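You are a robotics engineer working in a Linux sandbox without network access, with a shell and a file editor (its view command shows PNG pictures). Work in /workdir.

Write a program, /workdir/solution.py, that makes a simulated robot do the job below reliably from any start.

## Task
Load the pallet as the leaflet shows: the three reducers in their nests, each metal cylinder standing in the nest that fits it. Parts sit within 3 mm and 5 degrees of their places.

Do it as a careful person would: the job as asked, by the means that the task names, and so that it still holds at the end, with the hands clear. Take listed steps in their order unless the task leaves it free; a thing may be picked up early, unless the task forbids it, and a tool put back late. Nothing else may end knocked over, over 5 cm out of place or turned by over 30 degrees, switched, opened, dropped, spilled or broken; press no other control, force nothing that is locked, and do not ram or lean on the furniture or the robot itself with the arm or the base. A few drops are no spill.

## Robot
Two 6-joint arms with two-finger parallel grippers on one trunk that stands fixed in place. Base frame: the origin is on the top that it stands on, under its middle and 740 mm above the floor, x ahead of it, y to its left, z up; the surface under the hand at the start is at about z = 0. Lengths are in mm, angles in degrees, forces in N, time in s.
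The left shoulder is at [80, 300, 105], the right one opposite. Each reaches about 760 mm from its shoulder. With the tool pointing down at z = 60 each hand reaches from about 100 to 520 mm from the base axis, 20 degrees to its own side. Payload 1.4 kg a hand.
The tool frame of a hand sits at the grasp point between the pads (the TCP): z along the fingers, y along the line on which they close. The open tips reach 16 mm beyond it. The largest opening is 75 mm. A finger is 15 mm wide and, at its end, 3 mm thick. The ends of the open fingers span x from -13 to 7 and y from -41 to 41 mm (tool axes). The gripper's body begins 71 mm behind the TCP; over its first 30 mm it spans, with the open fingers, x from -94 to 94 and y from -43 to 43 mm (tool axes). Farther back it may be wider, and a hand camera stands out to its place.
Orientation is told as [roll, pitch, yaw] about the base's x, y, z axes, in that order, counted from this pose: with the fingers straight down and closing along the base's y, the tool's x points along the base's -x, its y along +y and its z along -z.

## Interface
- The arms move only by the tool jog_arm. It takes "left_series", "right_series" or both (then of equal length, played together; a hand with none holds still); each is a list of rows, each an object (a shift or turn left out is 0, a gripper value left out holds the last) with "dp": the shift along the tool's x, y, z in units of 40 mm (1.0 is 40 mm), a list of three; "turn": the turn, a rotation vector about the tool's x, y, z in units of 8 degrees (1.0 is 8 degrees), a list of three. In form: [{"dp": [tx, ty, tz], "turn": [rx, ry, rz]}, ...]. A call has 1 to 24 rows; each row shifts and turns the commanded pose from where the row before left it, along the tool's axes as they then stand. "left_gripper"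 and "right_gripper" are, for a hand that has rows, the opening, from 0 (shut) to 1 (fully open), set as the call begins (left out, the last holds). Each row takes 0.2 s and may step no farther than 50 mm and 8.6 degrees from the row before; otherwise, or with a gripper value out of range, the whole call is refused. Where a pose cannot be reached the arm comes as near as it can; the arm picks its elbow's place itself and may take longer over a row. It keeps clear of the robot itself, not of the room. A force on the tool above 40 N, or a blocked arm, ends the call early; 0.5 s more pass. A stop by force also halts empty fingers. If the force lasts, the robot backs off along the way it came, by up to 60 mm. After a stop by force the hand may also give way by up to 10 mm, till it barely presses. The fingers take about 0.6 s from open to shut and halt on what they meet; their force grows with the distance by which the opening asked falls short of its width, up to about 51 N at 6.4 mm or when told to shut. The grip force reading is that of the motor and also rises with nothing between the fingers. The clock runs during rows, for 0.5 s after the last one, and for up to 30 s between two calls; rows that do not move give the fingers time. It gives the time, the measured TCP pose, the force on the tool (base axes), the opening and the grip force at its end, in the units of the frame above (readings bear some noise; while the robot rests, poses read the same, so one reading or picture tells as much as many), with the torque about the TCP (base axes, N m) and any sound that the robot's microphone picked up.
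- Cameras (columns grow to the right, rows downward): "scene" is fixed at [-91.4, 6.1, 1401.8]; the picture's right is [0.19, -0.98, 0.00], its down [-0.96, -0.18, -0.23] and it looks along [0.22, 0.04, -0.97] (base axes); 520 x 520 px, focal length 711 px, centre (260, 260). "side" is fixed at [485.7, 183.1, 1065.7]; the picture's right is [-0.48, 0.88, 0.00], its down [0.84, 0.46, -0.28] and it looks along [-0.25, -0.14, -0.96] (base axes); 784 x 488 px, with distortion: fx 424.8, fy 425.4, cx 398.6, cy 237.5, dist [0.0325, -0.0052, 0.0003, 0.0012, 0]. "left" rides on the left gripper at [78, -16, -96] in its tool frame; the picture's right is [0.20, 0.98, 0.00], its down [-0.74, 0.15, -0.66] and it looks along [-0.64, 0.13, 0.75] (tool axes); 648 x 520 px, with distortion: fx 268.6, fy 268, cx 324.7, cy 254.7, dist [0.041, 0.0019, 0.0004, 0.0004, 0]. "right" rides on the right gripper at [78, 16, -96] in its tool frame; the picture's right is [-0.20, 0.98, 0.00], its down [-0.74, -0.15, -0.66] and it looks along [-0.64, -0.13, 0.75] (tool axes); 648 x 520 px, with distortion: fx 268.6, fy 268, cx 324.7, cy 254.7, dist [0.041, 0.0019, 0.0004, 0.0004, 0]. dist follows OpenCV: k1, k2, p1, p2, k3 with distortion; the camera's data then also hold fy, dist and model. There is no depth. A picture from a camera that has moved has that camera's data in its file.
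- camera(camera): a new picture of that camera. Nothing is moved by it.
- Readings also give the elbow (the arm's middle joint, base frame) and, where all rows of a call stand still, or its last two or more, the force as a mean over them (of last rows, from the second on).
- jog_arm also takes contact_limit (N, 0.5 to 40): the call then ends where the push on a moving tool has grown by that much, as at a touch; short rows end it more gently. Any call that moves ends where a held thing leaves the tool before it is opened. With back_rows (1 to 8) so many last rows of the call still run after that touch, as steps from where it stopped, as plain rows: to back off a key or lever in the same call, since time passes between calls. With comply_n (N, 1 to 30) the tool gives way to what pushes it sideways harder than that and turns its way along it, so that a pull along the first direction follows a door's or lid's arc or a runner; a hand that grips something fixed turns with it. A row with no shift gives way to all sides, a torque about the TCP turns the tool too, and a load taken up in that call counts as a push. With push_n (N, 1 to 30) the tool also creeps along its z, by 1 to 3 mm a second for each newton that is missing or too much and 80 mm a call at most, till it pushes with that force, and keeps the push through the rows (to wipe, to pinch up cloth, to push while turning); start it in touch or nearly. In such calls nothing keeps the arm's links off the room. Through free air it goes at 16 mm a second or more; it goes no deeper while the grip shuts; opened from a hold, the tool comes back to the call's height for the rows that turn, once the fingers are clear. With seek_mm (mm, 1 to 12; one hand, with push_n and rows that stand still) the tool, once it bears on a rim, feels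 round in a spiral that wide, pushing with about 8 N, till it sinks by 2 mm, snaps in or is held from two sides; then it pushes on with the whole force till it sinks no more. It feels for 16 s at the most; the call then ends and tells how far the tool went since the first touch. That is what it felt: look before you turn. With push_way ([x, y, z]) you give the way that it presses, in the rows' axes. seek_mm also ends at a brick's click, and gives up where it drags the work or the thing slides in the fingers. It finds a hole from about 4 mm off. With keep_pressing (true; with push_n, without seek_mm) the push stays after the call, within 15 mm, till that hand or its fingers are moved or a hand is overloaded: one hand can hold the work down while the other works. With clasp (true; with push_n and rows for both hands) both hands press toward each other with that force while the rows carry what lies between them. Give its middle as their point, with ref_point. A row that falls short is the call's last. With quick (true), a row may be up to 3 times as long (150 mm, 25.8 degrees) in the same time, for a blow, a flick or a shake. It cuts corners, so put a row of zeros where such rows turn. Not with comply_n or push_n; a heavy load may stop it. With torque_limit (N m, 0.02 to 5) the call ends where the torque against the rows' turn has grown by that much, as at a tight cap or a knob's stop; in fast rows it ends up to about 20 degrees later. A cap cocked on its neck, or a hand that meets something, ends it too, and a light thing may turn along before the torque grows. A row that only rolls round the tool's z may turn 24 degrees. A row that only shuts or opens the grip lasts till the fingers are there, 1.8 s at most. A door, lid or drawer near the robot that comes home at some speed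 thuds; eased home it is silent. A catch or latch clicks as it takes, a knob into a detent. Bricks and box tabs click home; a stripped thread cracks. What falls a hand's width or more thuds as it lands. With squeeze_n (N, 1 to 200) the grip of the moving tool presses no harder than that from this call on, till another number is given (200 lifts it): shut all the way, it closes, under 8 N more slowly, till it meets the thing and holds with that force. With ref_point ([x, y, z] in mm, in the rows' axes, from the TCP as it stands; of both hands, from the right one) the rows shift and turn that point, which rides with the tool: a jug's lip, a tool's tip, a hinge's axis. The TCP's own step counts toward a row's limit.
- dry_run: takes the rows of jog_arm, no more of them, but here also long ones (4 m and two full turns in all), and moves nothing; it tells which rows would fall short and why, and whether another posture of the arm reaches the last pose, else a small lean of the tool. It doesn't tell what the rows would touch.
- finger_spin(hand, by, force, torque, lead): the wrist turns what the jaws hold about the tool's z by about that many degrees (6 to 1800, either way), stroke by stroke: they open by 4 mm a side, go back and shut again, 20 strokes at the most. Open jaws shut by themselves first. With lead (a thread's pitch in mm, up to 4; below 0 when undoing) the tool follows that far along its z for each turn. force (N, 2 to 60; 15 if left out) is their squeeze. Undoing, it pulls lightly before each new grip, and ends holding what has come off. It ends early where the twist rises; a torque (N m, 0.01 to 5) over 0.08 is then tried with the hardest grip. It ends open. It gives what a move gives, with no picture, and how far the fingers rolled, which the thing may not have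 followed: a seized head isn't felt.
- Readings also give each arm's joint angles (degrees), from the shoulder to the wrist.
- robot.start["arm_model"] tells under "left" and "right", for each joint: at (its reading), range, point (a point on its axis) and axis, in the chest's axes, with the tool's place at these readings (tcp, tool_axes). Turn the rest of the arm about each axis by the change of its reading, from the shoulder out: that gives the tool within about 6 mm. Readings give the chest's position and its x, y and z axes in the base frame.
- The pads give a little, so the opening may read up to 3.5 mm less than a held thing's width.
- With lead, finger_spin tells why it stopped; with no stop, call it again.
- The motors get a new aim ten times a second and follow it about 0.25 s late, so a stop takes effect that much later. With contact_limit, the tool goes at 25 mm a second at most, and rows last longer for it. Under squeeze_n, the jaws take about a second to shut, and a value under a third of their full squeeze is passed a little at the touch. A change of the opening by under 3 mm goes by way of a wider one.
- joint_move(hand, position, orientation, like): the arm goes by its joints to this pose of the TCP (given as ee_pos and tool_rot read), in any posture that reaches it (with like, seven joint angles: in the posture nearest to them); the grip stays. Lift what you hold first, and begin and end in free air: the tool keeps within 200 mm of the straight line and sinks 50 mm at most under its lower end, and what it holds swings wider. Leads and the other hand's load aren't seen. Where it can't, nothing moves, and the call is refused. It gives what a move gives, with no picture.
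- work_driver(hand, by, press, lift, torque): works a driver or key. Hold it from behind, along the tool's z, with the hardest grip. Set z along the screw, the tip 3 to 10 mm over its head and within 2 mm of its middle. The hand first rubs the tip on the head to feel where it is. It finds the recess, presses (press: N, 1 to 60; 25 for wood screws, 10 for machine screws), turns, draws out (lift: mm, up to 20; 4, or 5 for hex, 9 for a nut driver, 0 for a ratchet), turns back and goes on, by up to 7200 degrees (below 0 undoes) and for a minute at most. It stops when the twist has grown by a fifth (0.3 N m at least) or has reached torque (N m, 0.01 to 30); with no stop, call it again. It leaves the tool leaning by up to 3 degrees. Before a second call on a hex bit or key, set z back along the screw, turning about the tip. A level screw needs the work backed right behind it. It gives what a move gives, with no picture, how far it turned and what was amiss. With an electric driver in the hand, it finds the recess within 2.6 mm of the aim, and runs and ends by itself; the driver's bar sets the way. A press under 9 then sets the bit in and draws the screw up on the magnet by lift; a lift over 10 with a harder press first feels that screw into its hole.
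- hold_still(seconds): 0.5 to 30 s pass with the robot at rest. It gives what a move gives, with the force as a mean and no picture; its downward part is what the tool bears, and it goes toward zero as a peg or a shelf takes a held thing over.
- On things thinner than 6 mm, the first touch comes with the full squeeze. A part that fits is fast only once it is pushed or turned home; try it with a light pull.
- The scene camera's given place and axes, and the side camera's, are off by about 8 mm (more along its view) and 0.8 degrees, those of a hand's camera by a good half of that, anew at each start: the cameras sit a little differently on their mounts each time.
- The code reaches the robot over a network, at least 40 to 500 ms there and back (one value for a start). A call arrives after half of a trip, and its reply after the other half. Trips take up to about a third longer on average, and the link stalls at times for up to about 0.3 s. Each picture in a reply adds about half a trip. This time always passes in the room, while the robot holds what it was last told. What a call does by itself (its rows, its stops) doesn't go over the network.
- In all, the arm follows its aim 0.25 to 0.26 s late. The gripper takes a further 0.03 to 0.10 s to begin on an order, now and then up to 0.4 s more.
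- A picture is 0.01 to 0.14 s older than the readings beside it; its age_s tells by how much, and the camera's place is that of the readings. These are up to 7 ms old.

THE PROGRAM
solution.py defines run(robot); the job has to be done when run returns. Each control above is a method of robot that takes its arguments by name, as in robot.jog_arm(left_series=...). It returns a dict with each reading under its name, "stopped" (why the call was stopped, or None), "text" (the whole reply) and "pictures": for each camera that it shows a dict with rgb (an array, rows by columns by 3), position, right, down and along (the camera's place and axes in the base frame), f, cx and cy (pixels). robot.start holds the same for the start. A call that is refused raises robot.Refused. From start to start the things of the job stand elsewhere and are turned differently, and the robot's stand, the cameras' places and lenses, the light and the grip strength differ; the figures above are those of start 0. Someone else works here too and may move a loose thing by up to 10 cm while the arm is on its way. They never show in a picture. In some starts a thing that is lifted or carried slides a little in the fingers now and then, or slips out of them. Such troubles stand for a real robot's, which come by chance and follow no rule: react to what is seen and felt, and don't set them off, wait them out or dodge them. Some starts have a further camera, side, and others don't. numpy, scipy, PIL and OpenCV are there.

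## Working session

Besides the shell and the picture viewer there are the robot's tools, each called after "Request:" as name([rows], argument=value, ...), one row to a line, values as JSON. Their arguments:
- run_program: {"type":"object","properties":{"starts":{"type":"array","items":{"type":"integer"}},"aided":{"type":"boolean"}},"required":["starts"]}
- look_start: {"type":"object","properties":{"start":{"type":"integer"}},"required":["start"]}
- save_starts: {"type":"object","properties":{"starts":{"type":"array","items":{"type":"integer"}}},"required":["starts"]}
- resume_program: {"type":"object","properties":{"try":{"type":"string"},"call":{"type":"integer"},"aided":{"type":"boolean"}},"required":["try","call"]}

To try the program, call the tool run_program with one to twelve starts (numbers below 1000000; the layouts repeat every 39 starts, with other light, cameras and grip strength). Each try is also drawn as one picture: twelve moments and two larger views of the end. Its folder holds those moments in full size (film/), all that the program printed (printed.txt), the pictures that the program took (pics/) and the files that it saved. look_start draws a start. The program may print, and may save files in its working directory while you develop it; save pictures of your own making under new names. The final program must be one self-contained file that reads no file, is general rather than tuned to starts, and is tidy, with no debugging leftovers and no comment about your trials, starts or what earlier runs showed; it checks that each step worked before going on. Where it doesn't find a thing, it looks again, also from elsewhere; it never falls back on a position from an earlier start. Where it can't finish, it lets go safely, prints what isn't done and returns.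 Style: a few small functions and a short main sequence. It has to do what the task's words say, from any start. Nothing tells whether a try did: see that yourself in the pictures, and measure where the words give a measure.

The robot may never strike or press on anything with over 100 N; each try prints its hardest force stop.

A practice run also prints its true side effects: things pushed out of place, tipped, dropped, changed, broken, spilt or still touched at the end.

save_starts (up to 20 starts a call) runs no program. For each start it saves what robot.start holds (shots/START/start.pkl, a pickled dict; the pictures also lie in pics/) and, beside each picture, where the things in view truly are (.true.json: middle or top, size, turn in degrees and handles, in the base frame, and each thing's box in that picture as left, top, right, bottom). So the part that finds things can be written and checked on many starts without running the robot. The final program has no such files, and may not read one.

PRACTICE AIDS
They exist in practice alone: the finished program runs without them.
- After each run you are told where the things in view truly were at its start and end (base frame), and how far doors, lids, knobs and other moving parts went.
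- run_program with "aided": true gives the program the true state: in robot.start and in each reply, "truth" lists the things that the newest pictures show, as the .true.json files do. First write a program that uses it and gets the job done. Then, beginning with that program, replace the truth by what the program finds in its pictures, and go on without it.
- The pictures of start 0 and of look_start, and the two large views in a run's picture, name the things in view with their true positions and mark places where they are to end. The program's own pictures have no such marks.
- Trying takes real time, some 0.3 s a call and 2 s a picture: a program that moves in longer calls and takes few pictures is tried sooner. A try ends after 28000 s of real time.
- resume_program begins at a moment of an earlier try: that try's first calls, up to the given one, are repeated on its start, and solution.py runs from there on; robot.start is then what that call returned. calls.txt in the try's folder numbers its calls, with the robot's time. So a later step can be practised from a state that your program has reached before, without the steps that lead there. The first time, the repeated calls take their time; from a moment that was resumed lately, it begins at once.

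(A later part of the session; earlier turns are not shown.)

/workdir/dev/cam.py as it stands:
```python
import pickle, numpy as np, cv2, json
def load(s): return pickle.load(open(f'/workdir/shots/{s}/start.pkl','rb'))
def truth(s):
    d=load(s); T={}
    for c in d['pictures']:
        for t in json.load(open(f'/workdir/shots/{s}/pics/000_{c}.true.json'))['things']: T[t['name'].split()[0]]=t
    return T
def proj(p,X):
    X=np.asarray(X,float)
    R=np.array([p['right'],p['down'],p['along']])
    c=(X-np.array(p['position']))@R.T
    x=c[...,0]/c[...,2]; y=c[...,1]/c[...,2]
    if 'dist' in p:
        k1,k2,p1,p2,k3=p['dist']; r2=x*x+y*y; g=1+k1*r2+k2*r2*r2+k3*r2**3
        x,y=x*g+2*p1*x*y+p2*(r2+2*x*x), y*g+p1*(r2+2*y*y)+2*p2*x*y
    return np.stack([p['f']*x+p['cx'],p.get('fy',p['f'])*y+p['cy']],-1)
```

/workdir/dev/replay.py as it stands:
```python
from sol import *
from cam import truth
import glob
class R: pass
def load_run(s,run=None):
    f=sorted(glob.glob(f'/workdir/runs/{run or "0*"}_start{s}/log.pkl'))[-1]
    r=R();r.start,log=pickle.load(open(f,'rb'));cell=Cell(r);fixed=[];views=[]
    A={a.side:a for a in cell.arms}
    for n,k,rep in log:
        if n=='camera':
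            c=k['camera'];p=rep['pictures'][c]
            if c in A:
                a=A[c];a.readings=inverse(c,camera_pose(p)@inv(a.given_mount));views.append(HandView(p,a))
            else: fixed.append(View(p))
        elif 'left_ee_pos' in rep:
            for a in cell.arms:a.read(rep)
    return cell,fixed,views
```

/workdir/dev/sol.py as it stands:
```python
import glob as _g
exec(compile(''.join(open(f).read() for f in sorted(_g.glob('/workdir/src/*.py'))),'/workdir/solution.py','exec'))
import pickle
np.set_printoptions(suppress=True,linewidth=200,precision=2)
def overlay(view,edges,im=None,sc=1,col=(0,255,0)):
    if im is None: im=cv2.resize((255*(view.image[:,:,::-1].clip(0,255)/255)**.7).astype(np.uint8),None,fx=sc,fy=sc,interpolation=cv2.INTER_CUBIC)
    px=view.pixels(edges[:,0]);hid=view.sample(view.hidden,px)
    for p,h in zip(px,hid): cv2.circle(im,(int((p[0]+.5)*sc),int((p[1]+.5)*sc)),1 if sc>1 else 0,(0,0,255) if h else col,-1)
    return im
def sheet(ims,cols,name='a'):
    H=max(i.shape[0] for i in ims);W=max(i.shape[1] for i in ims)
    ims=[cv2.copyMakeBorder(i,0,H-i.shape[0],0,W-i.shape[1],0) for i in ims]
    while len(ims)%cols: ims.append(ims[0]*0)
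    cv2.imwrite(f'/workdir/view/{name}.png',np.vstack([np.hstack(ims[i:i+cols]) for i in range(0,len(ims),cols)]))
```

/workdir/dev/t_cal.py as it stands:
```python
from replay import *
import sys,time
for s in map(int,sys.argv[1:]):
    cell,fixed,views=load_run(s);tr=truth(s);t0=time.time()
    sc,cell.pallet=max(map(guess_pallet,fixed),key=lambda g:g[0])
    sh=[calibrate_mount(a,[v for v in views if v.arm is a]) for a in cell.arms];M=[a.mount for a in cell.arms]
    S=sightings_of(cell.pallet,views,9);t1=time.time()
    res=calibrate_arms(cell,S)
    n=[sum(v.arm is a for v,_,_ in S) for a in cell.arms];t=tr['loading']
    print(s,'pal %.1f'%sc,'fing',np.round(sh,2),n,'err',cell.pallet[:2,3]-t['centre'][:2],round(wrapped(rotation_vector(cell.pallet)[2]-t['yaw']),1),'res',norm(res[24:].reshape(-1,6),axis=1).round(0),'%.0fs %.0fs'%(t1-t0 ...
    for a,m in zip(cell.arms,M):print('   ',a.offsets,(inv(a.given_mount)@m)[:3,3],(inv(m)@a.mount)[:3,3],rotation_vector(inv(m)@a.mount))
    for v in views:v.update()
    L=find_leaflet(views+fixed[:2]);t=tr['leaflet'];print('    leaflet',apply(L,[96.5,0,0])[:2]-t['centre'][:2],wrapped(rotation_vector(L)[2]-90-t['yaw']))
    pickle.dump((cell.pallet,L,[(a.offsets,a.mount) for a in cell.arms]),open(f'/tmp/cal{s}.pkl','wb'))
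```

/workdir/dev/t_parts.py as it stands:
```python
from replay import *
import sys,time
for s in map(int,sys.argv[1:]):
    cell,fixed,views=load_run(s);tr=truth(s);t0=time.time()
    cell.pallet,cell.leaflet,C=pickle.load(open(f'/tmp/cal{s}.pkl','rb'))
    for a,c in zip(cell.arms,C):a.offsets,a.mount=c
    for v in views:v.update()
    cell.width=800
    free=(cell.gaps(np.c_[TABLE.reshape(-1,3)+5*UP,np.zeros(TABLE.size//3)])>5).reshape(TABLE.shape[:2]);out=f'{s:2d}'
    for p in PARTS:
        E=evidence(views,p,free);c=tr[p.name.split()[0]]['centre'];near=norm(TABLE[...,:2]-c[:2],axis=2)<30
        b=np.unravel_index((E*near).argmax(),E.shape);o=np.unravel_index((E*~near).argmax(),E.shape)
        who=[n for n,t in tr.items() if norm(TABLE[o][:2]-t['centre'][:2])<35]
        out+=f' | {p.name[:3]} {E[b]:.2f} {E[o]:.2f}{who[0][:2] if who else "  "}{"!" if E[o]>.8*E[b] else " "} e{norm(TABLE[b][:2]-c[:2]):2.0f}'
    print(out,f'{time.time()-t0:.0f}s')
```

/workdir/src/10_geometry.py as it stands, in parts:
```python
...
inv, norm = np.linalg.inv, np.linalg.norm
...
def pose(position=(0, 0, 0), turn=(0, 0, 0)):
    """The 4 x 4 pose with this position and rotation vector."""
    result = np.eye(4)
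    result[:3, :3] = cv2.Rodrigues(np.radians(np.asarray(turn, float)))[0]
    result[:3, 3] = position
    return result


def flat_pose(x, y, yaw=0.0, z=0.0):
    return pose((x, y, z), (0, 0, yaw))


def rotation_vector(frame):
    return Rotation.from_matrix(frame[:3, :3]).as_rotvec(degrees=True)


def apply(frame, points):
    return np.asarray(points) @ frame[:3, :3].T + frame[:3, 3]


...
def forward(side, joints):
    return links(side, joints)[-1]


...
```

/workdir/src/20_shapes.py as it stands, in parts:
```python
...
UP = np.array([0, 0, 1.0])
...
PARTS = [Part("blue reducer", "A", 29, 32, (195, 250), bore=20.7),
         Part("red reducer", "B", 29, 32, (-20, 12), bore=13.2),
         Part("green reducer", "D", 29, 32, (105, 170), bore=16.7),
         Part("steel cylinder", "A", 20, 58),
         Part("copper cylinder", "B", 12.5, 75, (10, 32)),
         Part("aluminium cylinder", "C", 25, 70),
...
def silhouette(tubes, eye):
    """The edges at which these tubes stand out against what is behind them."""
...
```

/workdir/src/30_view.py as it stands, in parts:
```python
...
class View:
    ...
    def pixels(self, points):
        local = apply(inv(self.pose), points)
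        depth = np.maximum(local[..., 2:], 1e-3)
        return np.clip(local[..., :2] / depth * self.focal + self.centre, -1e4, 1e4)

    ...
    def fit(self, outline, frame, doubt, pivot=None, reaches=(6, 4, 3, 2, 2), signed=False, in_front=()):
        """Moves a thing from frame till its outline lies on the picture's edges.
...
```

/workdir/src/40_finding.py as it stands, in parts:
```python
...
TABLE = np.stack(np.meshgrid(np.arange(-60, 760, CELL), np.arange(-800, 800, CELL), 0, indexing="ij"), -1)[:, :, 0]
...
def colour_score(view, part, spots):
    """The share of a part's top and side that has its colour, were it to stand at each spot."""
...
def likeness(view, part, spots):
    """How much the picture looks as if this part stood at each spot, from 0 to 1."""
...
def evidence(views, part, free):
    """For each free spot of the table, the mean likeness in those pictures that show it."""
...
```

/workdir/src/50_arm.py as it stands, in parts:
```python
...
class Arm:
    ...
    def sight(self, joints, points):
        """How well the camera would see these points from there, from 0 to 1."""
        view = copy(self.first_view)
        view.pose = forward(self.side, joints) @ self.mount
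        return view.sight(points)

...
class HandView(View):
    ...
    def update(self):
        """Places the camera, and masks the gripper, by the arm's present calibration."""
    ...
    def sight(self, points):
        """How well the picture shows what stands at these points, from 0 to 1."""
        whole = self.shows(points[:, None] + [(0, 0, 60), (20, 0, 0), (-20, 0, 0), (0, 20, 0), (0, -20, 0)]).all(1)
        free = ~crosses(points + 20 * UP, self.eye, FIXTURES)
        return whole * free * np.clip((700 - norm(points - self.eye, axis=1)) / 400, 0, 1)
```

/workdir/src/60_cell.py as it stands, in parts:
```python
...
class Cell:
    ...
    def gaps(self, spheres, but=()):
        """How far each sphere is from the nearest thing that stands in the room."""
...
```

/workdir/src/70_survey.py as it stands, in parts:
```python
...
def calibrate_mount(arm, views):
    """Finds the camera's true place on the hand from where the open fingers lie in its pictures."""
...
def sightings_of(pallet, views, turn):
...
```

Request:
run_program(starts=[2,3,6,9,12,13,19,21,24,32,34,36], aided=true)

```text
start 2: the program ran to its end; ended at 82 s after 55 calls; force stops 0; side effects: none; picture: runs/010_start2/film.png
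truly, at the start (base frame, mm): loading pallet middle [367.0, 200.0, 16.0], turned -72.0 degrees; blue reducer middle [289.0, 462.0, 16.0], turned -100.0 degrees; red reducer middle [183.0, 550.0, 16.0], turned -59.0 degrees; green reducer middle [500.0, 494.0, 16.0], turned -53.0 degrees; steel cylinder middle [98.0, -101.0, 29.0], turned 130.0 degrees; copper cylinder middle [326.0, -113.0, 38.0], turned 144.0 degrees; aluminium cylinder middle [123.0, 154.0, 35.0], turned 73.0 degrees; brass cylinder middle [186.0, -177.0, 33.0], turned -57.0 degrees; leaflet middle [621.0, 162.0, 133.0], turned -91.0 degrees; belt pulley middle [295.0, -676.0, 10.0], turned -90.0 degrees
truly, at the end (base frame, mm): loading pallet middle [367.0, 200.0, 16.0], turned -72.0 degrees; blue reducer middle [289.0, 462.0, 16.0], turned -100.0 degrees; red reducer middle [183.0, 550.0, 16.0], turned -59.0 degrees; green reducer middle [500.0, 494.0, 16.0], turned -53.0 degrees; steel cylinder middle [98.0, -101.0, 29.0], turned 130.0 degrees; copper cylinder middle [326.0, -113.0, 38.0], turned 144.0 degrees; aluminium cylinder middle [123.0, 154.0, 35.0], turned 73.0 degrees; brass cylinder middle [186.0, -177.0, 33.0], turned -57.0 degrees; leaflet middle [621.0, 162.0, 133.0], turned -91.0 degrees; belt pulley middle [295.0, -676.0, 10.0], turned -90.0 degrees
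5.294398 [360. 190.]

start 3: the program ran to its end; ended at 106 s after 58 calls; force stops 0; side effects: none; picture: runs/010_start3/film.png
truly, at the start (base frame, mm): loading pallet middle [415.0, 298.0, 16.0], turned 86.0 degrees; blue reducer middle [110.0, 472.0, 16.0], turned -103.0 degrees; red reducer middle [307.0, 637.0, 16.0], turned 39.0 degrees; green reducer middle [221.0, 382.0, 16.0], turned 77.0 degrees; steel cylinder middle [350.0, -45.0, 29.0], turned 58.0 degrees; copper cylinder middle [275.0, 180.0, 38.0], turned 110.0 degrees; aluminium cylinder middle [259.0, -88.0, 35.0], turned -100.0 degrees; brass cylinder middle [375.0, 25.0, 33.0], turned -161.0 degrees; leaflet middle [606.0, 204.0, 133.0], turned -88.0 degrees
truly, at the end (base frame, mm): loading pallet middle [415.0, 298.0, 16.0], turned 86.0 degrees; blue reducer middle [110.0, 472.0, 16.0], turned -103.0 degrees; red reducer middle [307.0, 637.0, 16.0], turned 39.0 degrees; green reducer middle [221.0, 382.0, 16.0], turned 77.0 degrees; steel cylinder middle [350.0, -45.0, 29.0], turned 58.0 degrees; copper cylinder middle [275.0, 180.0, 38.0], turned 110.0 degrees; aluminium cylinder middle [259.0, -88.0, 35.0], turned -100.0 degrees; brass cylinder middle [375.0, 25.0, 33.0], turned -161.0 degrees; leaflet middle [606.0, 204.0, 133.0], turned -88.0 degrees; belt pulley middle [345.0, -626.0, 10.0], turned -90.0 degrees
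5.1608987 [410. 295.]

start 6: the program ran to its end; ended at 97 s after 56 calls; force stops 0; side effects: none; picture: runs/010_start6/film.png
truly, at the start (base frame, mm): loading pallet middle [291.0, 145.0, 16.0], turned -95.0 degrees; blue reducer middle [464.0, 190.0, 16.0], turned -163.0 degrees; red reducer middle [451.0, 304.0, 16.0], turned 111.0 degrees; green reducer middle [181.0, 483.0, 16.0], turned 18.0 degrees; steel cylinder middle [471.0, 8.0, 29.0], turned 97.0 degrees; copper cylinder middle [160.0, -224.0, 38.0], turned 148.0 degrees; aluminium cylinder middle [437.0, -193.0, 35.0], turned 5.0 degrees; brass cylinder middle [434.0, -84.0, 33.0], turned -89.0 degrees; leaflet middle [643.0, 190.0, 133.0], turned -89.0 degrees
truly, at the end (base frame, mm): loading pallet middle [291.0, 145.0, 16.0], turned -95.0 degrees; blue reducer middle [464.0, 190.0, 16.0], turned -163.0 degrees; red reducer middle [451.0, 304.0, 16.0], turned 111.0 degrees; green reducer middle [181.0, 483.0, 16.0], turned 18.0 degrees; steel cylinder middle [471.0, 8.0, 29.0], turned 97.0 degrees; copper cylinder middle [160.0, -224.0, 38.0], turned 148.0 degrees; aluminium cylinder middle [437.0, -193.0, 35.0], turned 5.0 degrees; brass cylinder middle [434.0, -84.0, 33.0], turned -89.0 degrees; leaflet middle [643.0, 190.0, 133.0], turned -89.0 degrees
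4.9248075 [285. 120.]

start 9: the program ran to its end; ended at 116 s after 57 calls; force stops 0; side effects: none; picture: runs/010_start9/film.png
truly, at the start (base frame, mm): loading pallet middle [289.0, -45.0, 16.0], turned 18.0 degrees; blue reducer middle [163.0, 123.0, 16.0], turned -155.0 degrees; red reducer middle [306.0, 299.0, 16.0], turned 32.0 degrees; green reducer middle [420.0, 222.0, 16.0], turned -129.0 degrees; steel cylinder middle [293.0, -231.0, 29.0], turned -28.0 degrees; copper cylinder middle [515.0, -361.0, 38.0], turned -79.0 degrees; aluminium cylinder middle [240.0, -465.0, 35.0], turned 42.0 degrees; brass cylinder middle [431.0, -414.0, 33.0], turned 51.0 degrees; leaflet middle [626.0, -92.0, 133.0], turned -85.0 degrees
truly, at the end (base frame, mm): loading pallet middle [289.0, -45.0, 16.0], turned 18.0 degrees; blue reducer middle [163.0, 123.0, 16.0], turned -155.0 degrees; red reducer middle [306.0, 299.0, 16.0], turned 32.0 degrees; green reducer middle [420.0, 222.0, 16.0], turned -129.0 degrees; steel cylinder middle [293.0, -231.0, 29.0], turned -28.0 degrees; copper cylinder middle [515.0, -361.0, 38.0], turned -79.0 degrees; aluminium cylinder middle [240.0, -465.0, 35.0], turned 42.0 degrees; brass cylinder middle [431.0, -414.0, 33.0], turned 51.0 degrees
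5.2212625 [275. -55.]

start 12: the program ran to its end; ended at 81 s after 55 calls; force stops 0; side effects: none; picture: runs/010_start12/film.png
truly, at the start (base frame, mm): loading pallet middle [291.0, -101.0, 16.0], turned -88.0 degrees; blue reducer middle [185.0, 288.0, 16.0], turned -160.0 degrees; red reducer middle [360.0, 352.0, 16.0], turned -93.0 degrees; green reducer middle [161.0, 112.0, 16.0], turned 95.0 degrees; steel cylinder middle [310.0, -346.0, 29.0], turned -75.0 degrees; copper cylinder middle [470.0, -303.0, 38.0], turned -172.0 degrees; aluminium cylinder middle [441.0, -120.0, 35.0], turned 43.0 degrees; brass cylinder middle [142.0, -555.0, 33.0], turned 178.0 degrees; leaflet middle [620.0, -156.0, 133.0], turned -85.0 degrees
truly, at the end (base frame, mm): loading pallet middle [291.0, -101.0, 16.0], turned -88.0 degrees; blue reducer middle [185.0, 288.0, 16.0], turned -160.0 degrees; red reducer middle [360.0, 352.0, 16.0], turned -93.0 degrees; green reducer middle [161.0, 112.0, 16.0], turned 95.0 degrees; steel cylinder middle [310.0, -346.0, 29.0], turned -75.0 degrees; copper cylinder middle [470.0, -303.0, 38.0], turned -172.0 degrees; aluminium cylinder middle [441.0, -120.0, 35.0], turned 43.0 degrees; brass cylinder middle [142.0, -555.0, 33.0], turned 178.0 degrees
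4.2645993 [305. -85.]

start 13: the program ran to its end; ended at 98 s after 58 calls; force stops 0; side effects: none; picture: runs/010_start13/film.png
truly, at the start (base frame, mm): loading pallet middle [195.0, 4.0, 16.0], turned 97.0 degrees; blue reducer middle [383.0, 61.0, 16.0], turned 27.0 degrees; red reducer middle [391.0, 384.0, 16.0], turned -167.0 degrees; green reducer middle [232.0, 524.0, 16.0], turned 150.0 degrees; steel cylinder middle [493.0, 2.0, 29.0], turned -44.0 degrees; copper cylinder middle [399.0, -135.0, 38.0], turned 124.0 degrees; aluminium cylinder middle [397.0, -64.0, 35.0], turned -153.0 degrees; brass cylinder middle [380.0, -327.0, 33.0], turned -84.0 degrees; leaflet middle [652.0, 111.0, 133.0], turned -92.0 degrees
truly, at the end (base frame, mm): loading pallet middle [195.0, 4.0, 16.0], turned 97.0 degrees; blue reducer middle [383.0, 61.0, 16.0], turned 27.0 degrees; red reducer middle [391.0, 384.0, 16.0], turned -167.0 degrees; green reducer middle [232.0, 524.0, 16.0], turned 150.0 degrees; steel cylinder middle [493.0, 2.0, 29.0], turned -44.0 degrees; copper cylinder middle [399.0, -135.0, 38.0], turned 124.0 degrees; aluminium cylinder middle [397.0, -64.0, 35.0], turned -153.0 degrees; brass cylinder middle [380.0, -327.0, 33.0], turned -84.0 degrees
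5.26188 [200. -25.]

start 19: the program ran to its end; ended at 97 s after 57 calls; force stops 0; side effects: none; picture: runs/010_start19/film.png
truly, at the start (base frame, mm): loading pallet middle [226.0, 189.0, 16.0], turned 74.0 degrees; blue reducer middle [162.0, 547.0, 16.0], turned 150.0 degrees; red reducer middle [362.0, 652.0, 16.0], turned 21.0 degrees; green reducer middle [495.0, 427.0, 16.0], turned -132.0 degrees; steel cylinder middle [218.0, -155.0, 29.0], turned -43.0 degrees; copper cylinder middle [439.0, -117.0, 38.0], turned 1.0 degrees; aluminium cylinder middle [200.0, -65.0, 35.0], turned -119.0 degrees; brass cylinder middle [499.0, -163.0, 33.0], turned 143.0 degrees; leaflet middle [507.0, 155.0, 133.0], turned -90.0 degrees; belt pulley middle [295.0, -676.0, 10.0], turned -90.0 degrees
truly, at the end (base frame, mm): loading pallet middle [226.0, 189.0, 16.0], turned 74.0 degrees; blue reducer middle [162.0, 547.0, 16.0], turned 150.0 degrees; red reducer middle [362.0, 652.0, 16.0], turned 21.0 degrees; green reducer middle [495.0, 427.0, 16.0], turned -132.0 degrees; steel cylinder middle [218.0, -155.0, 29.0], turned -43.0 degrees; copper cylinder middle [439.0, -117.0, 38.0], turned 1.0 degrees; aluminium cylinder middle [200.0, -65.0, 35.0], turned -119.0 degrees; brass cylinder middle [499.0, -163.0, 33.0], turned 143.0 degrees; leaflet middle [507.0, 155.0, 133.0], turned -90.0 degrees; belt pulley middle [295.0, -676.0, 10.0], turned -90.0 degrees
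4.823449 [230. 200.]

start 21: the program ran to its end; ended at 92 s after 57 calls; force stops 0; side effects: none; picture: runs/010_start21/film.png
truly, at the start (base frame, mm): loading pallet middle [214.0, 166.0, 16.0], turned -101.0 degrees; blue reducer middle [284.0, 513.0, 16.0], turned 75.0 degrees; red reducer middle [363.0, 123.0, 16.0], turned -41.0 degrees; green reducer middle [382.0, 313.0, 16.0], turned 152.0 degrees; steel cylinder middle [437.0, -106.0, 29.0], turned -101.0 degrees; copper cylinder middle [339.0, -210.0, 38.0], turned -166.0 degrees; aluminium cylinder middle [170.0, -195.0, 35.0], turned 96.0 degrees; brass cylinder middle [392.0, -204.0, 33.0], turned 43.0 degrees; leaflet middle [590.0, 251.0, 133.0], turned -82.0 degrees
truly, at the end (base frame, mm): loading pallet middle [214.0, 166.0, 16.0], turned -101.0 degrees; blue reducer middle [284.0, 513.0, 16.0], turned 75.0 degrees; red reducer middle [363.0, 123.0, 16.0], turned -41.0 degrees; green reducer middle [382.0, 313.0, 16.0], turned 152.0 degrees; steel cylinder middle [437.0, -106.0, 29.0], turned -101.0 degrees; copper cylinder middle [339.0, -210.0, 38.0], turned -166.0 degrees; aluminium cylinder middle [170.0, -195.0, 35.0], turned 96.0 degrees; brass cylinder middle [392.0, -204.0, 33.0], turned 43.0 degrees; leaflet middle [590.0, 251.0, 133.0], turned -82.0 degrees
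4.3320665 [205. 175.]

start 24: the program ran to its end; ended at 111 s after 58 calls; force stops 0; side effects: none; picture: runs/010_start24/film.png
truly, at the start (base frame, mm): loading pallet middle [298.0, 247.0, 16.0], turned 97.0 degrees; blue reducer middle [136.0, 493.0, 16.0], turned -8.0 degrees; red reducer middle [412.0, 541.0, 16.0], turned 52.0 degrees; green reducer middle [459.0, 214.0, 16.0], turned -112.0 degrees; steel cylinder middle [132.0, -52.0, 29.0], turned 133.0 degrees; copper cylinder middle [560.0, -156.0, 38.0], turned 165.0 degrees; aluminium cylinder middle [211.0, -137.0, 35.0], turned 62.0 degrees; brass cylinder middle [432.0, -73.0, 33.0], turned 78.0 degrees; leaflet middle [637.0, 281.0, 133.0], turned -89.0 degrees
truly, at the end (base frame, mm): loading pallet middle [298.0, 247.0, 16.0], turned 97.0 degrees; blue reducer middle [136.0, 493.0, 16.0], turned -8.0 degrees; red reducer middle [412.0, 541.0, 16.0], turned 52.0 degrees; green reducer middle [459.0, 214.0, 16.0], turned -112.0 degrees; steel cylinder middle [132.0, -52.0, 29.0], turned 133.0 degrees; copper cylinder middle [560.0, -156.0, 38.0], turned 165.0 degrees; aluminium cylinder middle [211.0, -137.0, 35.0], turned 62.0 degrees; brass cylinder middle [432.0, -73.0, 33.0], turned 78.0 degrees; leaflet middle [637.0, 281.0, 133.0], turned -89.0 degrees; belt pulley middle [345.0, -676.0, 10.0], turned -90.0 degrees
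4.9461923 [300. 250.]

start 32: the program ran to its end; ended at 90 s after 55 calls; force stops 0; side effects: none; picture: runs/010_start32/film.png
truly, at the start (base frame, mm): loading pallet middle [289.0, 57.0, 16.0], turned -96.0 degrees; blue reducer middle [454.0, 210.0, 16.0], turned 58.0 degrees; red reducer middle [259.0, 369.0, 16.0], turned 76.0 degrees; green reducer middle [380.0, 502.0, 16.0], turned 35.0 degrees; steel cylinder middle [470.0, -268.0, 29.0], turned 48.0 degrees; copper cylinder middle [341.0, -227.0, 38.0], turned -17.0 degrees; aluminium cylinder middle [458.0, -30.0, 35.0], turned 120.0 degrees; brass cylinder middle [462.0, -175.0, 33.0], turned -89.0 degrees; leaflet middle [644.0, 115.0, 133.0], turned -83.0 degrees
truly, at the end (base frame, mm): loading pallet middle [289.0, 57.0, 16.0], turned -96.0 degrees; blue reducer middle [454.0, 210.0, 16.0], turned 58.0 degrees; red reducer middle [259.0, 369.0, 16.0], turned 76.0 degrees; green reducer middle [380.0, 502.0, 16.0], turned 35.0 degrees; steel cylinder middle [470.0, -268.0, 29.0], turned 48.0 degrees; copper cylinder middle [341.0, -227.0, 38.0], turned -17.0 degrees; aluminium cylinder middle [458.0, -30.0, 35.0], turned 120.0 degrees; brass cylinder middle [462.0, -175.0, 33.0], turned -89.0 degrees; leaflet middle [644.0, 115.0, 133.0], turned -83.0 degrees
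5.2360153 [285.  60.]

start 34: the program ran to its end; ended at 76 s after 54 calls; force stops 0; side effects: none; picture: runs/010_start34/film.png
truly, at the start (base frame, mm): loading pallet middle [279.0, 49.0, 16.0], turned 97.0 degrees; blue reducer middle [449.0, 138.0, 16.0], turned 27.0 degrees; red reducer middle [488.0, 262.0, 16.0], turned 73.0 degrees; green reducer middle [243.0, 477.0, 16.0], turned -47.0 degrees; steel cylinder middle [608.0, -190.0, 29.0], turned 175.0 degrees; copper cylinder middle [363.0, -244.0, 38.0], turned -101.0 degrees; aluminium cylinder middle [258.0, -210.0, 35.0], turned -65.0 degrees; brass cylinder middle [415.0, -192.0, 33.0], turned -29.0 degrees; leaflet middle [645.0, 124.0, 133.0], turned -91.0 degrees
truly, at the end (base frame, mm): loading pallet middle [279.0, 49.0, 16.0], turned 97.0 degrees; blue reducer middle [449.0, 138.0, 16.0], turned 27.0 degrees; red reducer middle [488.0, 262.0, 16.0], turned 73.0 degrees; green reducer middle [243.0, 477.0, 16.0], turned -47.0 degrees; steel cylinder middle [608.0, -190.0, 29.0], turned 175.0 degrees; copper cylinder middle [363.0, -244.0, 38.0], turned -101.0 degrees; aluminium cylinder middle [258.0, -210.0, 35.0], turned -65.0 degrees; brass cylinder middle [415.0, -192.0, 33.0], turned -29.0 degrees
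5.275465 [280.  50.]

start 36: the program ran to its end; ended at 81 s after 55 calls; force stops 0; side effects: none; picture: runs/010_start36/film.png
truly, at the start (base frame, mm): loading pallet middle [300.0, 66.0, 16.0], turned 1.0 degrees; blue reducer middle [435.0, -207.0, 16.0], turned 7.0 degrees; red reducer middle [279.0, 235.0, 16.0], turned 147.0 degrees; green reducer middle [394.0, 253.0, 16.0], turned -161.0 degrees; steel cylinder middle [352.0, -275.0, 29.0], turned 55.0 degrees; copper cylinder middle [432.0, -427.0, 38.0], turned -97.0 degrees; aluminium cylinder middle [385.0, -103.0, 35.0], turned -94.0 degrees; brass cylinder middle [249.0, -84.0, 33.0], turned -124.0 degrees; leaflet middle [619.0, -182.0, 133.0], turned -90.0 degrees
truly, at the end (base frame, mm): loading pallet middle [300.0, 66.0, 16.0], turned 1.0 degrees; blue reducer middle [435.0, -207.0, 16.0], turned 7.0 degrees; red reducer middle [279.0, 235.0, 16.0], turned 147.0 degrees; green reducer middle [394.0, 253.0, 16.0], turned -161.0 degrees; steel cylinder middle [352.0, -275.0, 29.0], turned 55.0 degrees; copper cylinder middle [432.0, -427.0, 38.0], turned -97.0 degrees; aluminium cylinder middle [385.0, -103.0, 35.0], turned -94.0 degrees; brass cylinder middle [249.0, -84.0, 33.0], turned -124.0 degrees
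5.1456857 [300.  50.]
```

```bash
cd /workdir/dev && export OMP_NUM_THREADS=1 OPENBLAS_NUM_THREADS=1; (python3 t_cal.py 2 3 6 9 12 13 > /tmp/a.txt; python3 t_parts.py 2 3 6 9 12 13 > /tmp/c.txt) & (python3 t_cal.py 19 21 24 32 34 36 > /tmp/b.txt; python3 t_parts.py 19 21 24 32 34 36 >/tmp/d.txt); wait; cat /tmp/a.txt /tmp/b.txt | grep -v '^    \['; cat /tmp/c.txt /tmp/d.txt
```

```text
2 pal 5.3 fing [0.97 0.95] [7, 3] err [20.44 -7.6 ] -1.4 res [1. 2. 2. 1. 1. 1. 1. 1. 1. 1.] 8s 1s
    leaflet [ 20.49 -13.68] 0.0
3 pal 5.2 fing [0.99 0.97] [10, 3] err [-10.26   6.91] 0.9 res [1. 2. 1. 2. 1. 1. 1. 1. 1. 1. 2. 1. 2.] 8s 1s
    leaflet [-9.63  6.05] 1.0
6 pal 4.9 fing [0.99 0.99] [8, 4] err [-5.    8.38] 2.2 res [1. 3. 1. 1. 3. 2. 1. 3. 1. 1. 1. 1.] 8s 1s
    leaflet [-11.63  20.05] 2.0
9 pal 5.2 fing [1.   0.99] [5, 6] err [-7.55 -0.01] -0.6 res [3. 1. 1. 1. 1. 1. 2. 2. 1. 1. 1.] 8s 1s
    leaflet [-10.03  -2.91] 1.0
12 pal 4.3 fing [0.99 0.99] [5, 6] err [ 2.6  -0.82] -1.2 res [2. 1. 1. 1. 2. 2. 2. 1. 2. 1. 2.] 8s 1s
    leaflet [ 1.37 -3.95] -2.0
13 pal 5.3 fing [0.99 1.  ] [6, 5] err [ 3.89 -1.58] -0.3 res [3. 1. 2. 1. 2. 2. 2. 2. 2. 2. 1.] 8s 1s
    leaflet [ 4.5 -1. ] 2.0
19 pal 4.8 fing [0.97 0.97] [8, 3] err [-2.92 -4.09] -1.1 res [2. 2. 2. 1. 2. 2. 1. 1. 1. 2. 2.] 8s 1s
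    leaflet [ -0.5 -15. ] 0.0
21 pal 4.3 fing [0.97 1.  ] [7, 3] err [15.16  1.8 ] 0.2 res [1. 1. 2. 1. 1. 1. 1. 1. 0. 1.] 7s 1s
    leaflet [10.56  2.43] 0.0
24 pal 4.9 fing [1. 1.] [9, 3] err [ 3.29 -6.36] -1.1 res [1. 1. 2. 1. 1. 2. 2. 1. 1. 1. 1. 1.] 8s 1s
    leaflet [  4.5 -11. ] -1.0
32 pal 5.2 fing [0.99 1.  ] [7, 5] err [ 5.4  -2.96] -0.7 res [2. 1. 1. 2. 1. 1. 2. 1. 1. 1. 2. 1.] 9s 1s
    leaflet [ 1.56 -6.57] 1.0
34 pal 5.3 fing [0.97 0.99] [6, 5] err [14.89  0.44] -0.3 res [2. 1. 1. 2. 2. 3. 2. 1. 1. 1. 1.] 8s 0s
    leaflet [11.5  6. ] 1.0
36 pal 5.1 fing [1.   0.97] [6, 5] err [14.96  2.53] 0.0 res [2. 2. 2. 1. 1. 1. 1. 3. 1. 2. 1.] 8s 1s
    leaflet [12.5  7. ] 0.0
 2 | blu 0.73 0.56bl  e22 | red 0.55 0.39re  e23 | gre 0.64 0.57gr! e24 | ste 0.65 0.28al  e 8 | cop 0.65 0.03co  e15 | alu 0.49 0.35al  e17 | bra 0.56 0.06    e 5 11s
 3 | blu 0.68 0.19bl  e15 | red 0.62 0.38re  e22 | gre 0.62 0.10gr  e16 | ste 0.56 0.42al  e10 | cop 0.57 0.07co  e10 | alu 0.69 0.24st  e 9 | bra 0.60 0.11    e11 10s
 6 | blu 0.72 0.48bl  e21 | red 0.68 0.49re  e19 | gre 0.60 0.46gr  e21 | ste 0.40 0.39al! e13 | cop 0.63 0.11co  e 6 | alu 0.51 0.22    e13 | bra 0.54 0.09br  e10 10s
 9 | blu 0.67 0.05bl  e 8 | red 0.60 0.11re  e11 | gre 0.61 0.28gr  e15 | ste 0.56 0.34al  e 9 | cop 0.46 0.23co  e16 | alu 0.63 0.31bl  e15 | bra 0.55 0.18br  e17 9s
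12 | blu 0.63 0.04bl  e 2 | red 0.67 0.07re  e 5 | gre 0.57 0.03gr  e 5 | ste 0.51 0.39al  e 6 | cop 0.37 0.07co  e10 | alu 0.59 0.30br  e 5 | bra 0.57 0.15br  e12 9s
13 | blu 0.61 0.11bl  e 2 | red 0.63 0.06re  e 1 | gre 0.65 0.07gr  e 7 | ste 0.23 0.39al! e 4 | cop 0.50 0.05co  e 1 | alu 0.63 0.26    e 6 | bra 0.55 0.06br  e 3 10s
19 | blu 0.65 0.12bl  e 4 | red 0.54 0.27re  e11 | gre 0.55 0.25gr  e13 | ste 0.53 0.35al  e14 | cop 0.54 0.41co  e23 | alu 0.68 0.30co  e11 | bra 0.59 0.45br  e25 10s
21 | blu 0.75 0.17bl  e11 | red 0.69 0.16re  e12 | gre 0.73 0.19gr  e13 | ste 0.37 0.30al  e13 | cop 0.51 0.04co  e11 | alu 0.35 0.22    e11 | bra 0.47 0.07co  e 8 10s
24 | blu 0.66 0.22bl  e 5 | red 0.65 0.32re  e11 | gre 0.65 0.18gr  e15 | ste 0.65 0.36al  e11 | cop 0.47 0.31co  e21 | alu 0.53 0.31st  e14 | bra 0.55 0.17br  e14 10s
32 | blu 0.71 0.13bl  e 5 | red 0.71 0.06re  e 6 | gre 0.70 0.10gr  e 5 | ste 0.37 0.43al! e 9 | cop 0.58 0.06co  e 8 | alu 0.62 0.26    e10 | bra 0.57 0.07br  e10 9s
34 | blu 0.61 0.11bl  e 6 | red 0.62 0.11re  e 8 | gre 0.62 0.16gr  e14 | ste 0.37 0.32al! e12 | cop 0.52 0.06co  e12 | alu 0.67 0.23    e12 | bra 0.52 0.07br  e10 10s
36 | blu 0.74 0.26bl  e15 | red 0.62 0.12re  e 8 | gre 0.59 0.08gr  e 7 | ste 0.48 0.43al! e18 | cop 0.51 0.07co  e13 | alu 0.71 0.29al  e15 | bra 0.69 0.08br  e16 10s
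```

```bash
cd /workdir/dev && export OMP_NUM_THREADS=1 OPENBLAS_NUM_THREADS=1; cat > t_cal2.py <<'EOF'
from replay import *
import sys,time,os
D={}
for s in map(int,sys.argv[1:]):
    cell,fixed,views=load_run(s);tr=truth(s)
    P,L,C=pickle.load(open(f'/tmp/cal{s}.pkl','rb'))
    sh=[calibrate_mount(a,[v for v in views if v.arm is a]) for a in cell.arms];M=[a.mount for a in cell.arms]
    for a,c in zip(cell.arms,C):a.offsets,a.mount=c
    S=sightings_of(P,views,2)
    t=tr['loading'];D[s]=(flat_pose(*t['centre'][:2],t['yaw']),M,[(v.arm.side,v.readings,seen,w) for v,seen,w in S],[a.given_mount for a in cell.arms])
pickle.dump(D,open(f'/tmp/sight{sys.argv[1]}.pkl','wb'))
EOF
python3 t_cal2.py 2 3 5 6 9 12 13 & python3 t_cal2.py 19 21 24 29 32 34 36; wait
cat > t_cal3.py <<'EOF'
from sol import *
D={**pickle.load(open('/tmp/sight2.pkl','rb')),**pickle.load(open('/tmp/sight19.pkl','rb'))}
def solve(s,fix,od=OFFSET_DOUBT,md=MOUNT_DOUBT,g=np.zeros(4)):
    P,M,S,_=D[s]
    def f(x):
        p=P@flat_pose(*x[:3]);X=x[3:].reshape(2,2,6);r=[x[:3]/(.3,.3,.3) if fix else x[:3]/1000,(X[:,0]/od).ravel(),(X[:,1]/md).ravel()]
        for side,q,seen,w in S:
            i=side=='right';m=inv(forward(side,q+X[int(i),0])@M[i]@pose(X[int(i),1,:3],X[int(i),1,3:]))@p@inv(seen);r.append(w@np.r_[m[:3,3],rotation_vector(m)])
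        return np.concatenate(r)
    return least_squares(f,np.zeros(27))
if __name__=='__main__':
  O=[]
  for s in D:
    a,b=solve(s,0),solve(s,1);sd=np.sqrt(np.diag(inv(a.jac.T@a.jac)))
    print(s,a.x[:3].round(1),'sd',sd[:3].round(1),'cost %.0f %.0f'%(2*a.cost,2*b.cost),len(a.fun)-30,b.x[3:9].round(1),b.x[15:21].round(1));O+=[b.x[3:15],b.x[15:]]
  print(np.mean(O,0),np.std(O,0))
EOF
python3 t_cal3.py
```

```text
2 [13.6 17.  -1.4] sd [2.7 2.  0.5] cost 28 203 57 [ 0.7 -1.9  2.7 -4.1  0.5  3. ] [ 1.4 -1.1  0.   0.5  1.7 -0.9]
3 [ 6.2 10.6  0.9] sd [2.3 1.5 0.3] cost 34 81 75 [-0.5  1.6  0.3  2.  -0.  -1.3] [-0.7 -1.5  0.4  1.6 -1.8  0.4]
5 [12.  -2.3  1.1] sd [1.4 1.6 0.3] cost 28 103 63 [-0.1 -1.3  1.6 -1.1 -0.7  0.8] [ 2.  -2.   1.  -2.5  1.9  1. ]
6 [-6.9 -5.9  2.2] sd [1.3 1.1 0.2] cost 63 136 69 [-1.2  0.7  0.7  2.1  1.2  4. ] [-0.9 -0.9  1.6 -0.2 -2.  -0.6]
9 [-6.9  1.4 -0.7] sd [1.2 1.7 0.3] cost 42 76 63 [-1.9  0.3  1.   1.3 -1.5 -3.1] [-1.3  1.2  0.1  2.   1.1 -0.8]
12 [ 0.7  2.5 -1.1] sd [1.6 1.3 0.3] cost 46 60 63 [ 0.2 -0.5  0.5 -0.1  0.1  1.3] [-1.8  0.2  0.8  0.7 -0.9  3. ]
13 [-1.9 -3.8 -0.3] sd [1.2 1.3 0.3] cost 53 63 63 [ 0.3  0.3  0.4 -0.3  0.3 -1.5] [ 0.8  0.7  0.4 -1.   0.9 -1.8]
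19 [-5.3  1.9 -1.3] sd [1.4 1.1 0.3] cost 47 64 63 [-0.2  0.2  0.9 -0.2 -0.8 -0.5] [-2.7  1.1  0.   4.6  0.8 -3.6]
21 [-5.9 14.6  0.3] sd [1.2 1.2 0.3] cost 27 198 63 [ 1.7 -1.8  1.1 -2.8  1.6  0.2] [ 0.8 -2.1  1.9 -2.8 -0.7  2. ]
24 [-6.4 -2.5 -1. ] sd [1.7 1.1 0.3] cost 40 60 69 [-0.3 -0.4  1.4 -0.9 -0.8  1. ] [-1.2 -0.3  1.1  1.7 -0.3 -0.8]
29 [-3.8 -2.8  1.3] sd [1.8 1.4 0.4] cost 38 49 63 [-0.4  0.3  1.2  0.4 -0.7  2. ] [ 1.6 -0.8 -0.1 -1.2  2.4 -0.5]
32 [ 2.5  5.8 -0.8] sd [1.4 1.2 0.3] cost 40 70 69 [ 0.9 -0.6  1.2 -1.6  0.8 -0.6] [ 0.8  0.2  0.4  0.3  2.1 -1.9]
34 [ -0.7 -14.8  -0.3] sd [1.6 1.3 0.3] cost 41 167 63 [ 1.6 -1.   0.7 -1.9  1.1  0.6] [ 0.2 -0.3  1.3 -1.4 -0.9  2.3]
36 [15.   2.6 -0. ] sd [1.3 1.6 0.3] cost 40 172 63 [ 1.6 -1.2  1.1 -1.8  1.   2.2] [ 1.7 -2.2  0.1 -2.   0.6  1.5]
[ 0.11 -0.46  0.86 -0.32  0.25  0.26  0.31 -0.54 -1.56 -0.21  0.1  -0.08] [1.25 1.05 0.63 1.85 1.19 1.83 0.76 0.84 2.18 0.23 0.2  0.33]
```

```bash
cd /workdir/dev; export OMP_NUM_THREADS=1 OPENBLAS_NUM_THREADS=1; cat >> replay.py <<'EOF'
def ready(s):
    cell,fixed,views=load_run(s);tr=truth(s)
    cell.pallet,cell.leaflet,C=pickle.load(open(f'/tmp/cal{s}.pkl','rb'))
    for a,c in zip(cell.arms,C):a.offsets,a.mount=c
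    for v in views:v.update()
    t=tr['loading'];X=cell.pallet@inv(flat_pose(*t['centre'][:2],t['yaw']))
    true={p:apply(X,[*tr[p.name.split()[0]]['centre'][:2],0]) for p in PARTS}
    return cell,fixed,views,true
EOF
cat > t_parts.py <<'EOF'
from replay import *
import sys,time
for s in map(int,sys.argv[1:]):
    cell,fixed,views,true=ready(s);t0=time.time()
    cell.width=800
    free=(cell.gaps(np.c_[TABLE.reshape(-1,3)+5*UP,np.zeros(TABLE.size//3)])>5).reshape(TABLE.shape[:2]);out=f'{s:2d}'
    N={p:norm(TABLE-true[p],axis=2)<30 for p in PARTS};any_=np.any(list(N.values()),0)
    for p in PARTS:
        E=evidence(views,p,free);near=N[p]
        b=np.unravel_index((E*near).argmax(),E.shape)
        out+=f' | {p.name[:3]} {E[b]:.2f} {(E*any_*~near).max():.2f} {(E*~any_).max():.2f} e{norm(TABLE[b]-true[p]):2.0f} w{sum(v.sight(true[p][None])[0] for v in views):.1f}'
    print(out)
EOF
python3 t_parts.py 2 3 5 6 9 12 13 >/tmp/a.txt & python3 t_parts.py 19 21 24 29 32 34 36 > /tmp/b.txt; wait; cat /tmp/a.txt /tmp/b.txt | cut -d'|' -f1,3,5,6,7,8
```

```text
 2 | red 0.55 0.00 0.12 e 7 w1.4 | ste 0.65 0.28 0.25 e 7 w4.0 | cop 0.65 0.00 0.04 e 7 w6.1 | alu 0.49 0.32 0.19 e 3 w2.3 | bra 0.56 0.00 0.06 e 7 w3.4
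 3 | red 0.62 0.00 0.27 e 7 w2.7 | ste 0.56 0.42 0.23 e 8 w4.7 | cop 0.57 0.00 0.06 e 5 w6.7 | alu 0.69 0.24 0.22 e 8 w5.1 | bra 0.60 0.01 0.11 e 4 w4.4
 5 | red 0.58 0.00 0.16 e 9 w3.6 | ste 0.43 0.38 0.23 e 8 w5.2 | cop 0.50 0.02 0.09 e 4 w4.0 | alu 0.66 0.20 0.23 e 2 w5.5 | bra 0.54 0.00 0.05 e10 w3.3
 6 | red 0.68 0.00 0.15 e 6 w5.6 | ste 0.40 0.39 0.22 e 7 w5.4 | cop 0.63 0.00 0.08 e 4 w2.6 | alu 0.51 0.17 0.23 e10 w1.6 | bra 0.54 0.00 0.06 e 9 w5.4
 9 | red 0.60 0.00 0.07 e 7 w4.7 | ste 0.56 0.34 0.23 e 4 w5.8 | cop 0.46 0.00 0.11 e 5 w2.9 | alu 0.63 0.31 0.22 e 3 w3.6 | bra 0.55 0.00 0.08 e 7 w3.1
12 | red 0.67 0.00 0.20 e17 w4.6 | ste 0.51 0.39 0.25 e 4 w3.8 | cop 0.37 0.00 0.06 e 9 w2.3 | alu 0.59 0.24 0.30 e 3 w6.8 | bra 0.57 0.00 0.11 e 6 w1.5
13 | red 0.63 0.00 0.13 e 8 w5.6 | ste 0.23 0.39 0.25 e 7 w4.7 | cop 0.50 0.01 0.07 e 3 w5.5 | alu 0.63 0.21 0.26 e 6 w6.3 | bra 0.55 0.00 0.07 e 2 w4.3
19 | red 0.54 0.00 0.20 e 2 w1.5 | ste 0.53 0.35 0.29 e 3 w7.1 | cop 0.54 0.00 0.12 e11 w4.9 | alu 0.68 0.26 0.30 e 2 w7.7 | bra 0.59 0.02 0.12 e12 w4.5
21 | red 0.69 0.00 0.09 e 3 w7.0 | ste 0.37 0.30 0.23 e 3 w4.0 | cop 0.51 0.01 0.05 e 6 w5.5 | alu 0.35 0.19 0.22 e 9 w0.9 | bra 0.47 0.10 0.09 e 9 w4.7
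24 | red 0.65 0.00 0.27 e 6 w3.2 | ste 0.65 0.36 0.22 e 7 w4.2 | cop 0.47 0.02 0.17 e11 w2.7 | alu 0.53 0.31 0.24 e 8 w4.4 | bra 0.55 0.00 0.09 e 5 w5.2
29 | red 0.49 0.00 0.19 e 4 w1.0 | ste 0.42 0.31 0.22 e 5 w4.3 | cop 0.50 0.02 0.09 e 6 w3.9 | alu 0.57 0.20 0.22 e 4 w5.0 | bra 0.63 0.00 0.10 e 7 w5.0
32 | red 0.71 0.00 0.05 e 5 w3.8 | ste 0.37 0.43 0.20 e 6 w1.6 | cop 0.58 0.00 0.07 e 5 w5.6 | alu 0.62 0.17 0.26 e 5 w6.5 | bra 0.57 0.00 0.07 e 7 w3.8
34 | red 0.62 0.00 0.21 e10 w4.0 | ste 0.37 0.32 0.24 e 2 w1.4 | cop 0.52 0.00 0.08 e 2 w5.2 | alu 0.67 0.16 0.23 e 1 w5.7 | bra 0.52 0.02 0.06 e 4 w4.8
36 | red 0.62 0.00 0.05 e 9 w4.0 | ste 0.48 0.43 0.24 e 4 w5.4 | cop 0.51 0.00 0.06 e 2 w3.5 | alu 0.71 0.21 0.24 e 0 w6.3 | bra 0.69 0.00 0.03 e 4 w9.1
```

```bash
cd /workdir/dev && cat > t_crop.py <<'EOF'
from replay import *
import sys
ims=[]
for a in sys.argv[1:]:
    s,i=map(int,a.split(':'));cell,fixed,views,true=ready(s);p=PARTS[i];row=[]
    for v in sorted(views,key=lambda v:-v.sight(true[p][None])[0])[:10]:
        G=true[p]+np.stack(np.meshgrid(np.arange(-14,15,2.),np.arange(-14,15,2.),0),-1).reshape(-1,3);L=likeness(v,p,G);g=G[L.argmax()]
        f=v.fit(lambda e:silhouette(p.tubes,e),pose(g),(5,5,2,.5,.5,.01),reaches=(3,2,2))
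        c=v.pixels(true[p]+p.height/2*UP);im=cv2.getRectSubPix((255*(v.image[:,:,::-1].clip(0,255)/255)**.7).astype(np.uint8),(100,100),(float(c[0]),float(c[1])));im=cv2.resize(im,None,fx=2,fy=2,interpolation=cv2.INTER_CUBIC)
        cv2.putText(im,f'w{v.sight(true[p][None])[0]:.1f} L{L.max():.2f} c{colour_score(v,p,g[None])[0]:.1f} f{f.share:.2f}',(2,14),0,.45,(0,255,255),1);ims.append(im)
sheet(ims,10)
EOF
python3 t_crop.py 13:3 21:3 34:3 6:3 12:4
```

```text
(no output)
```

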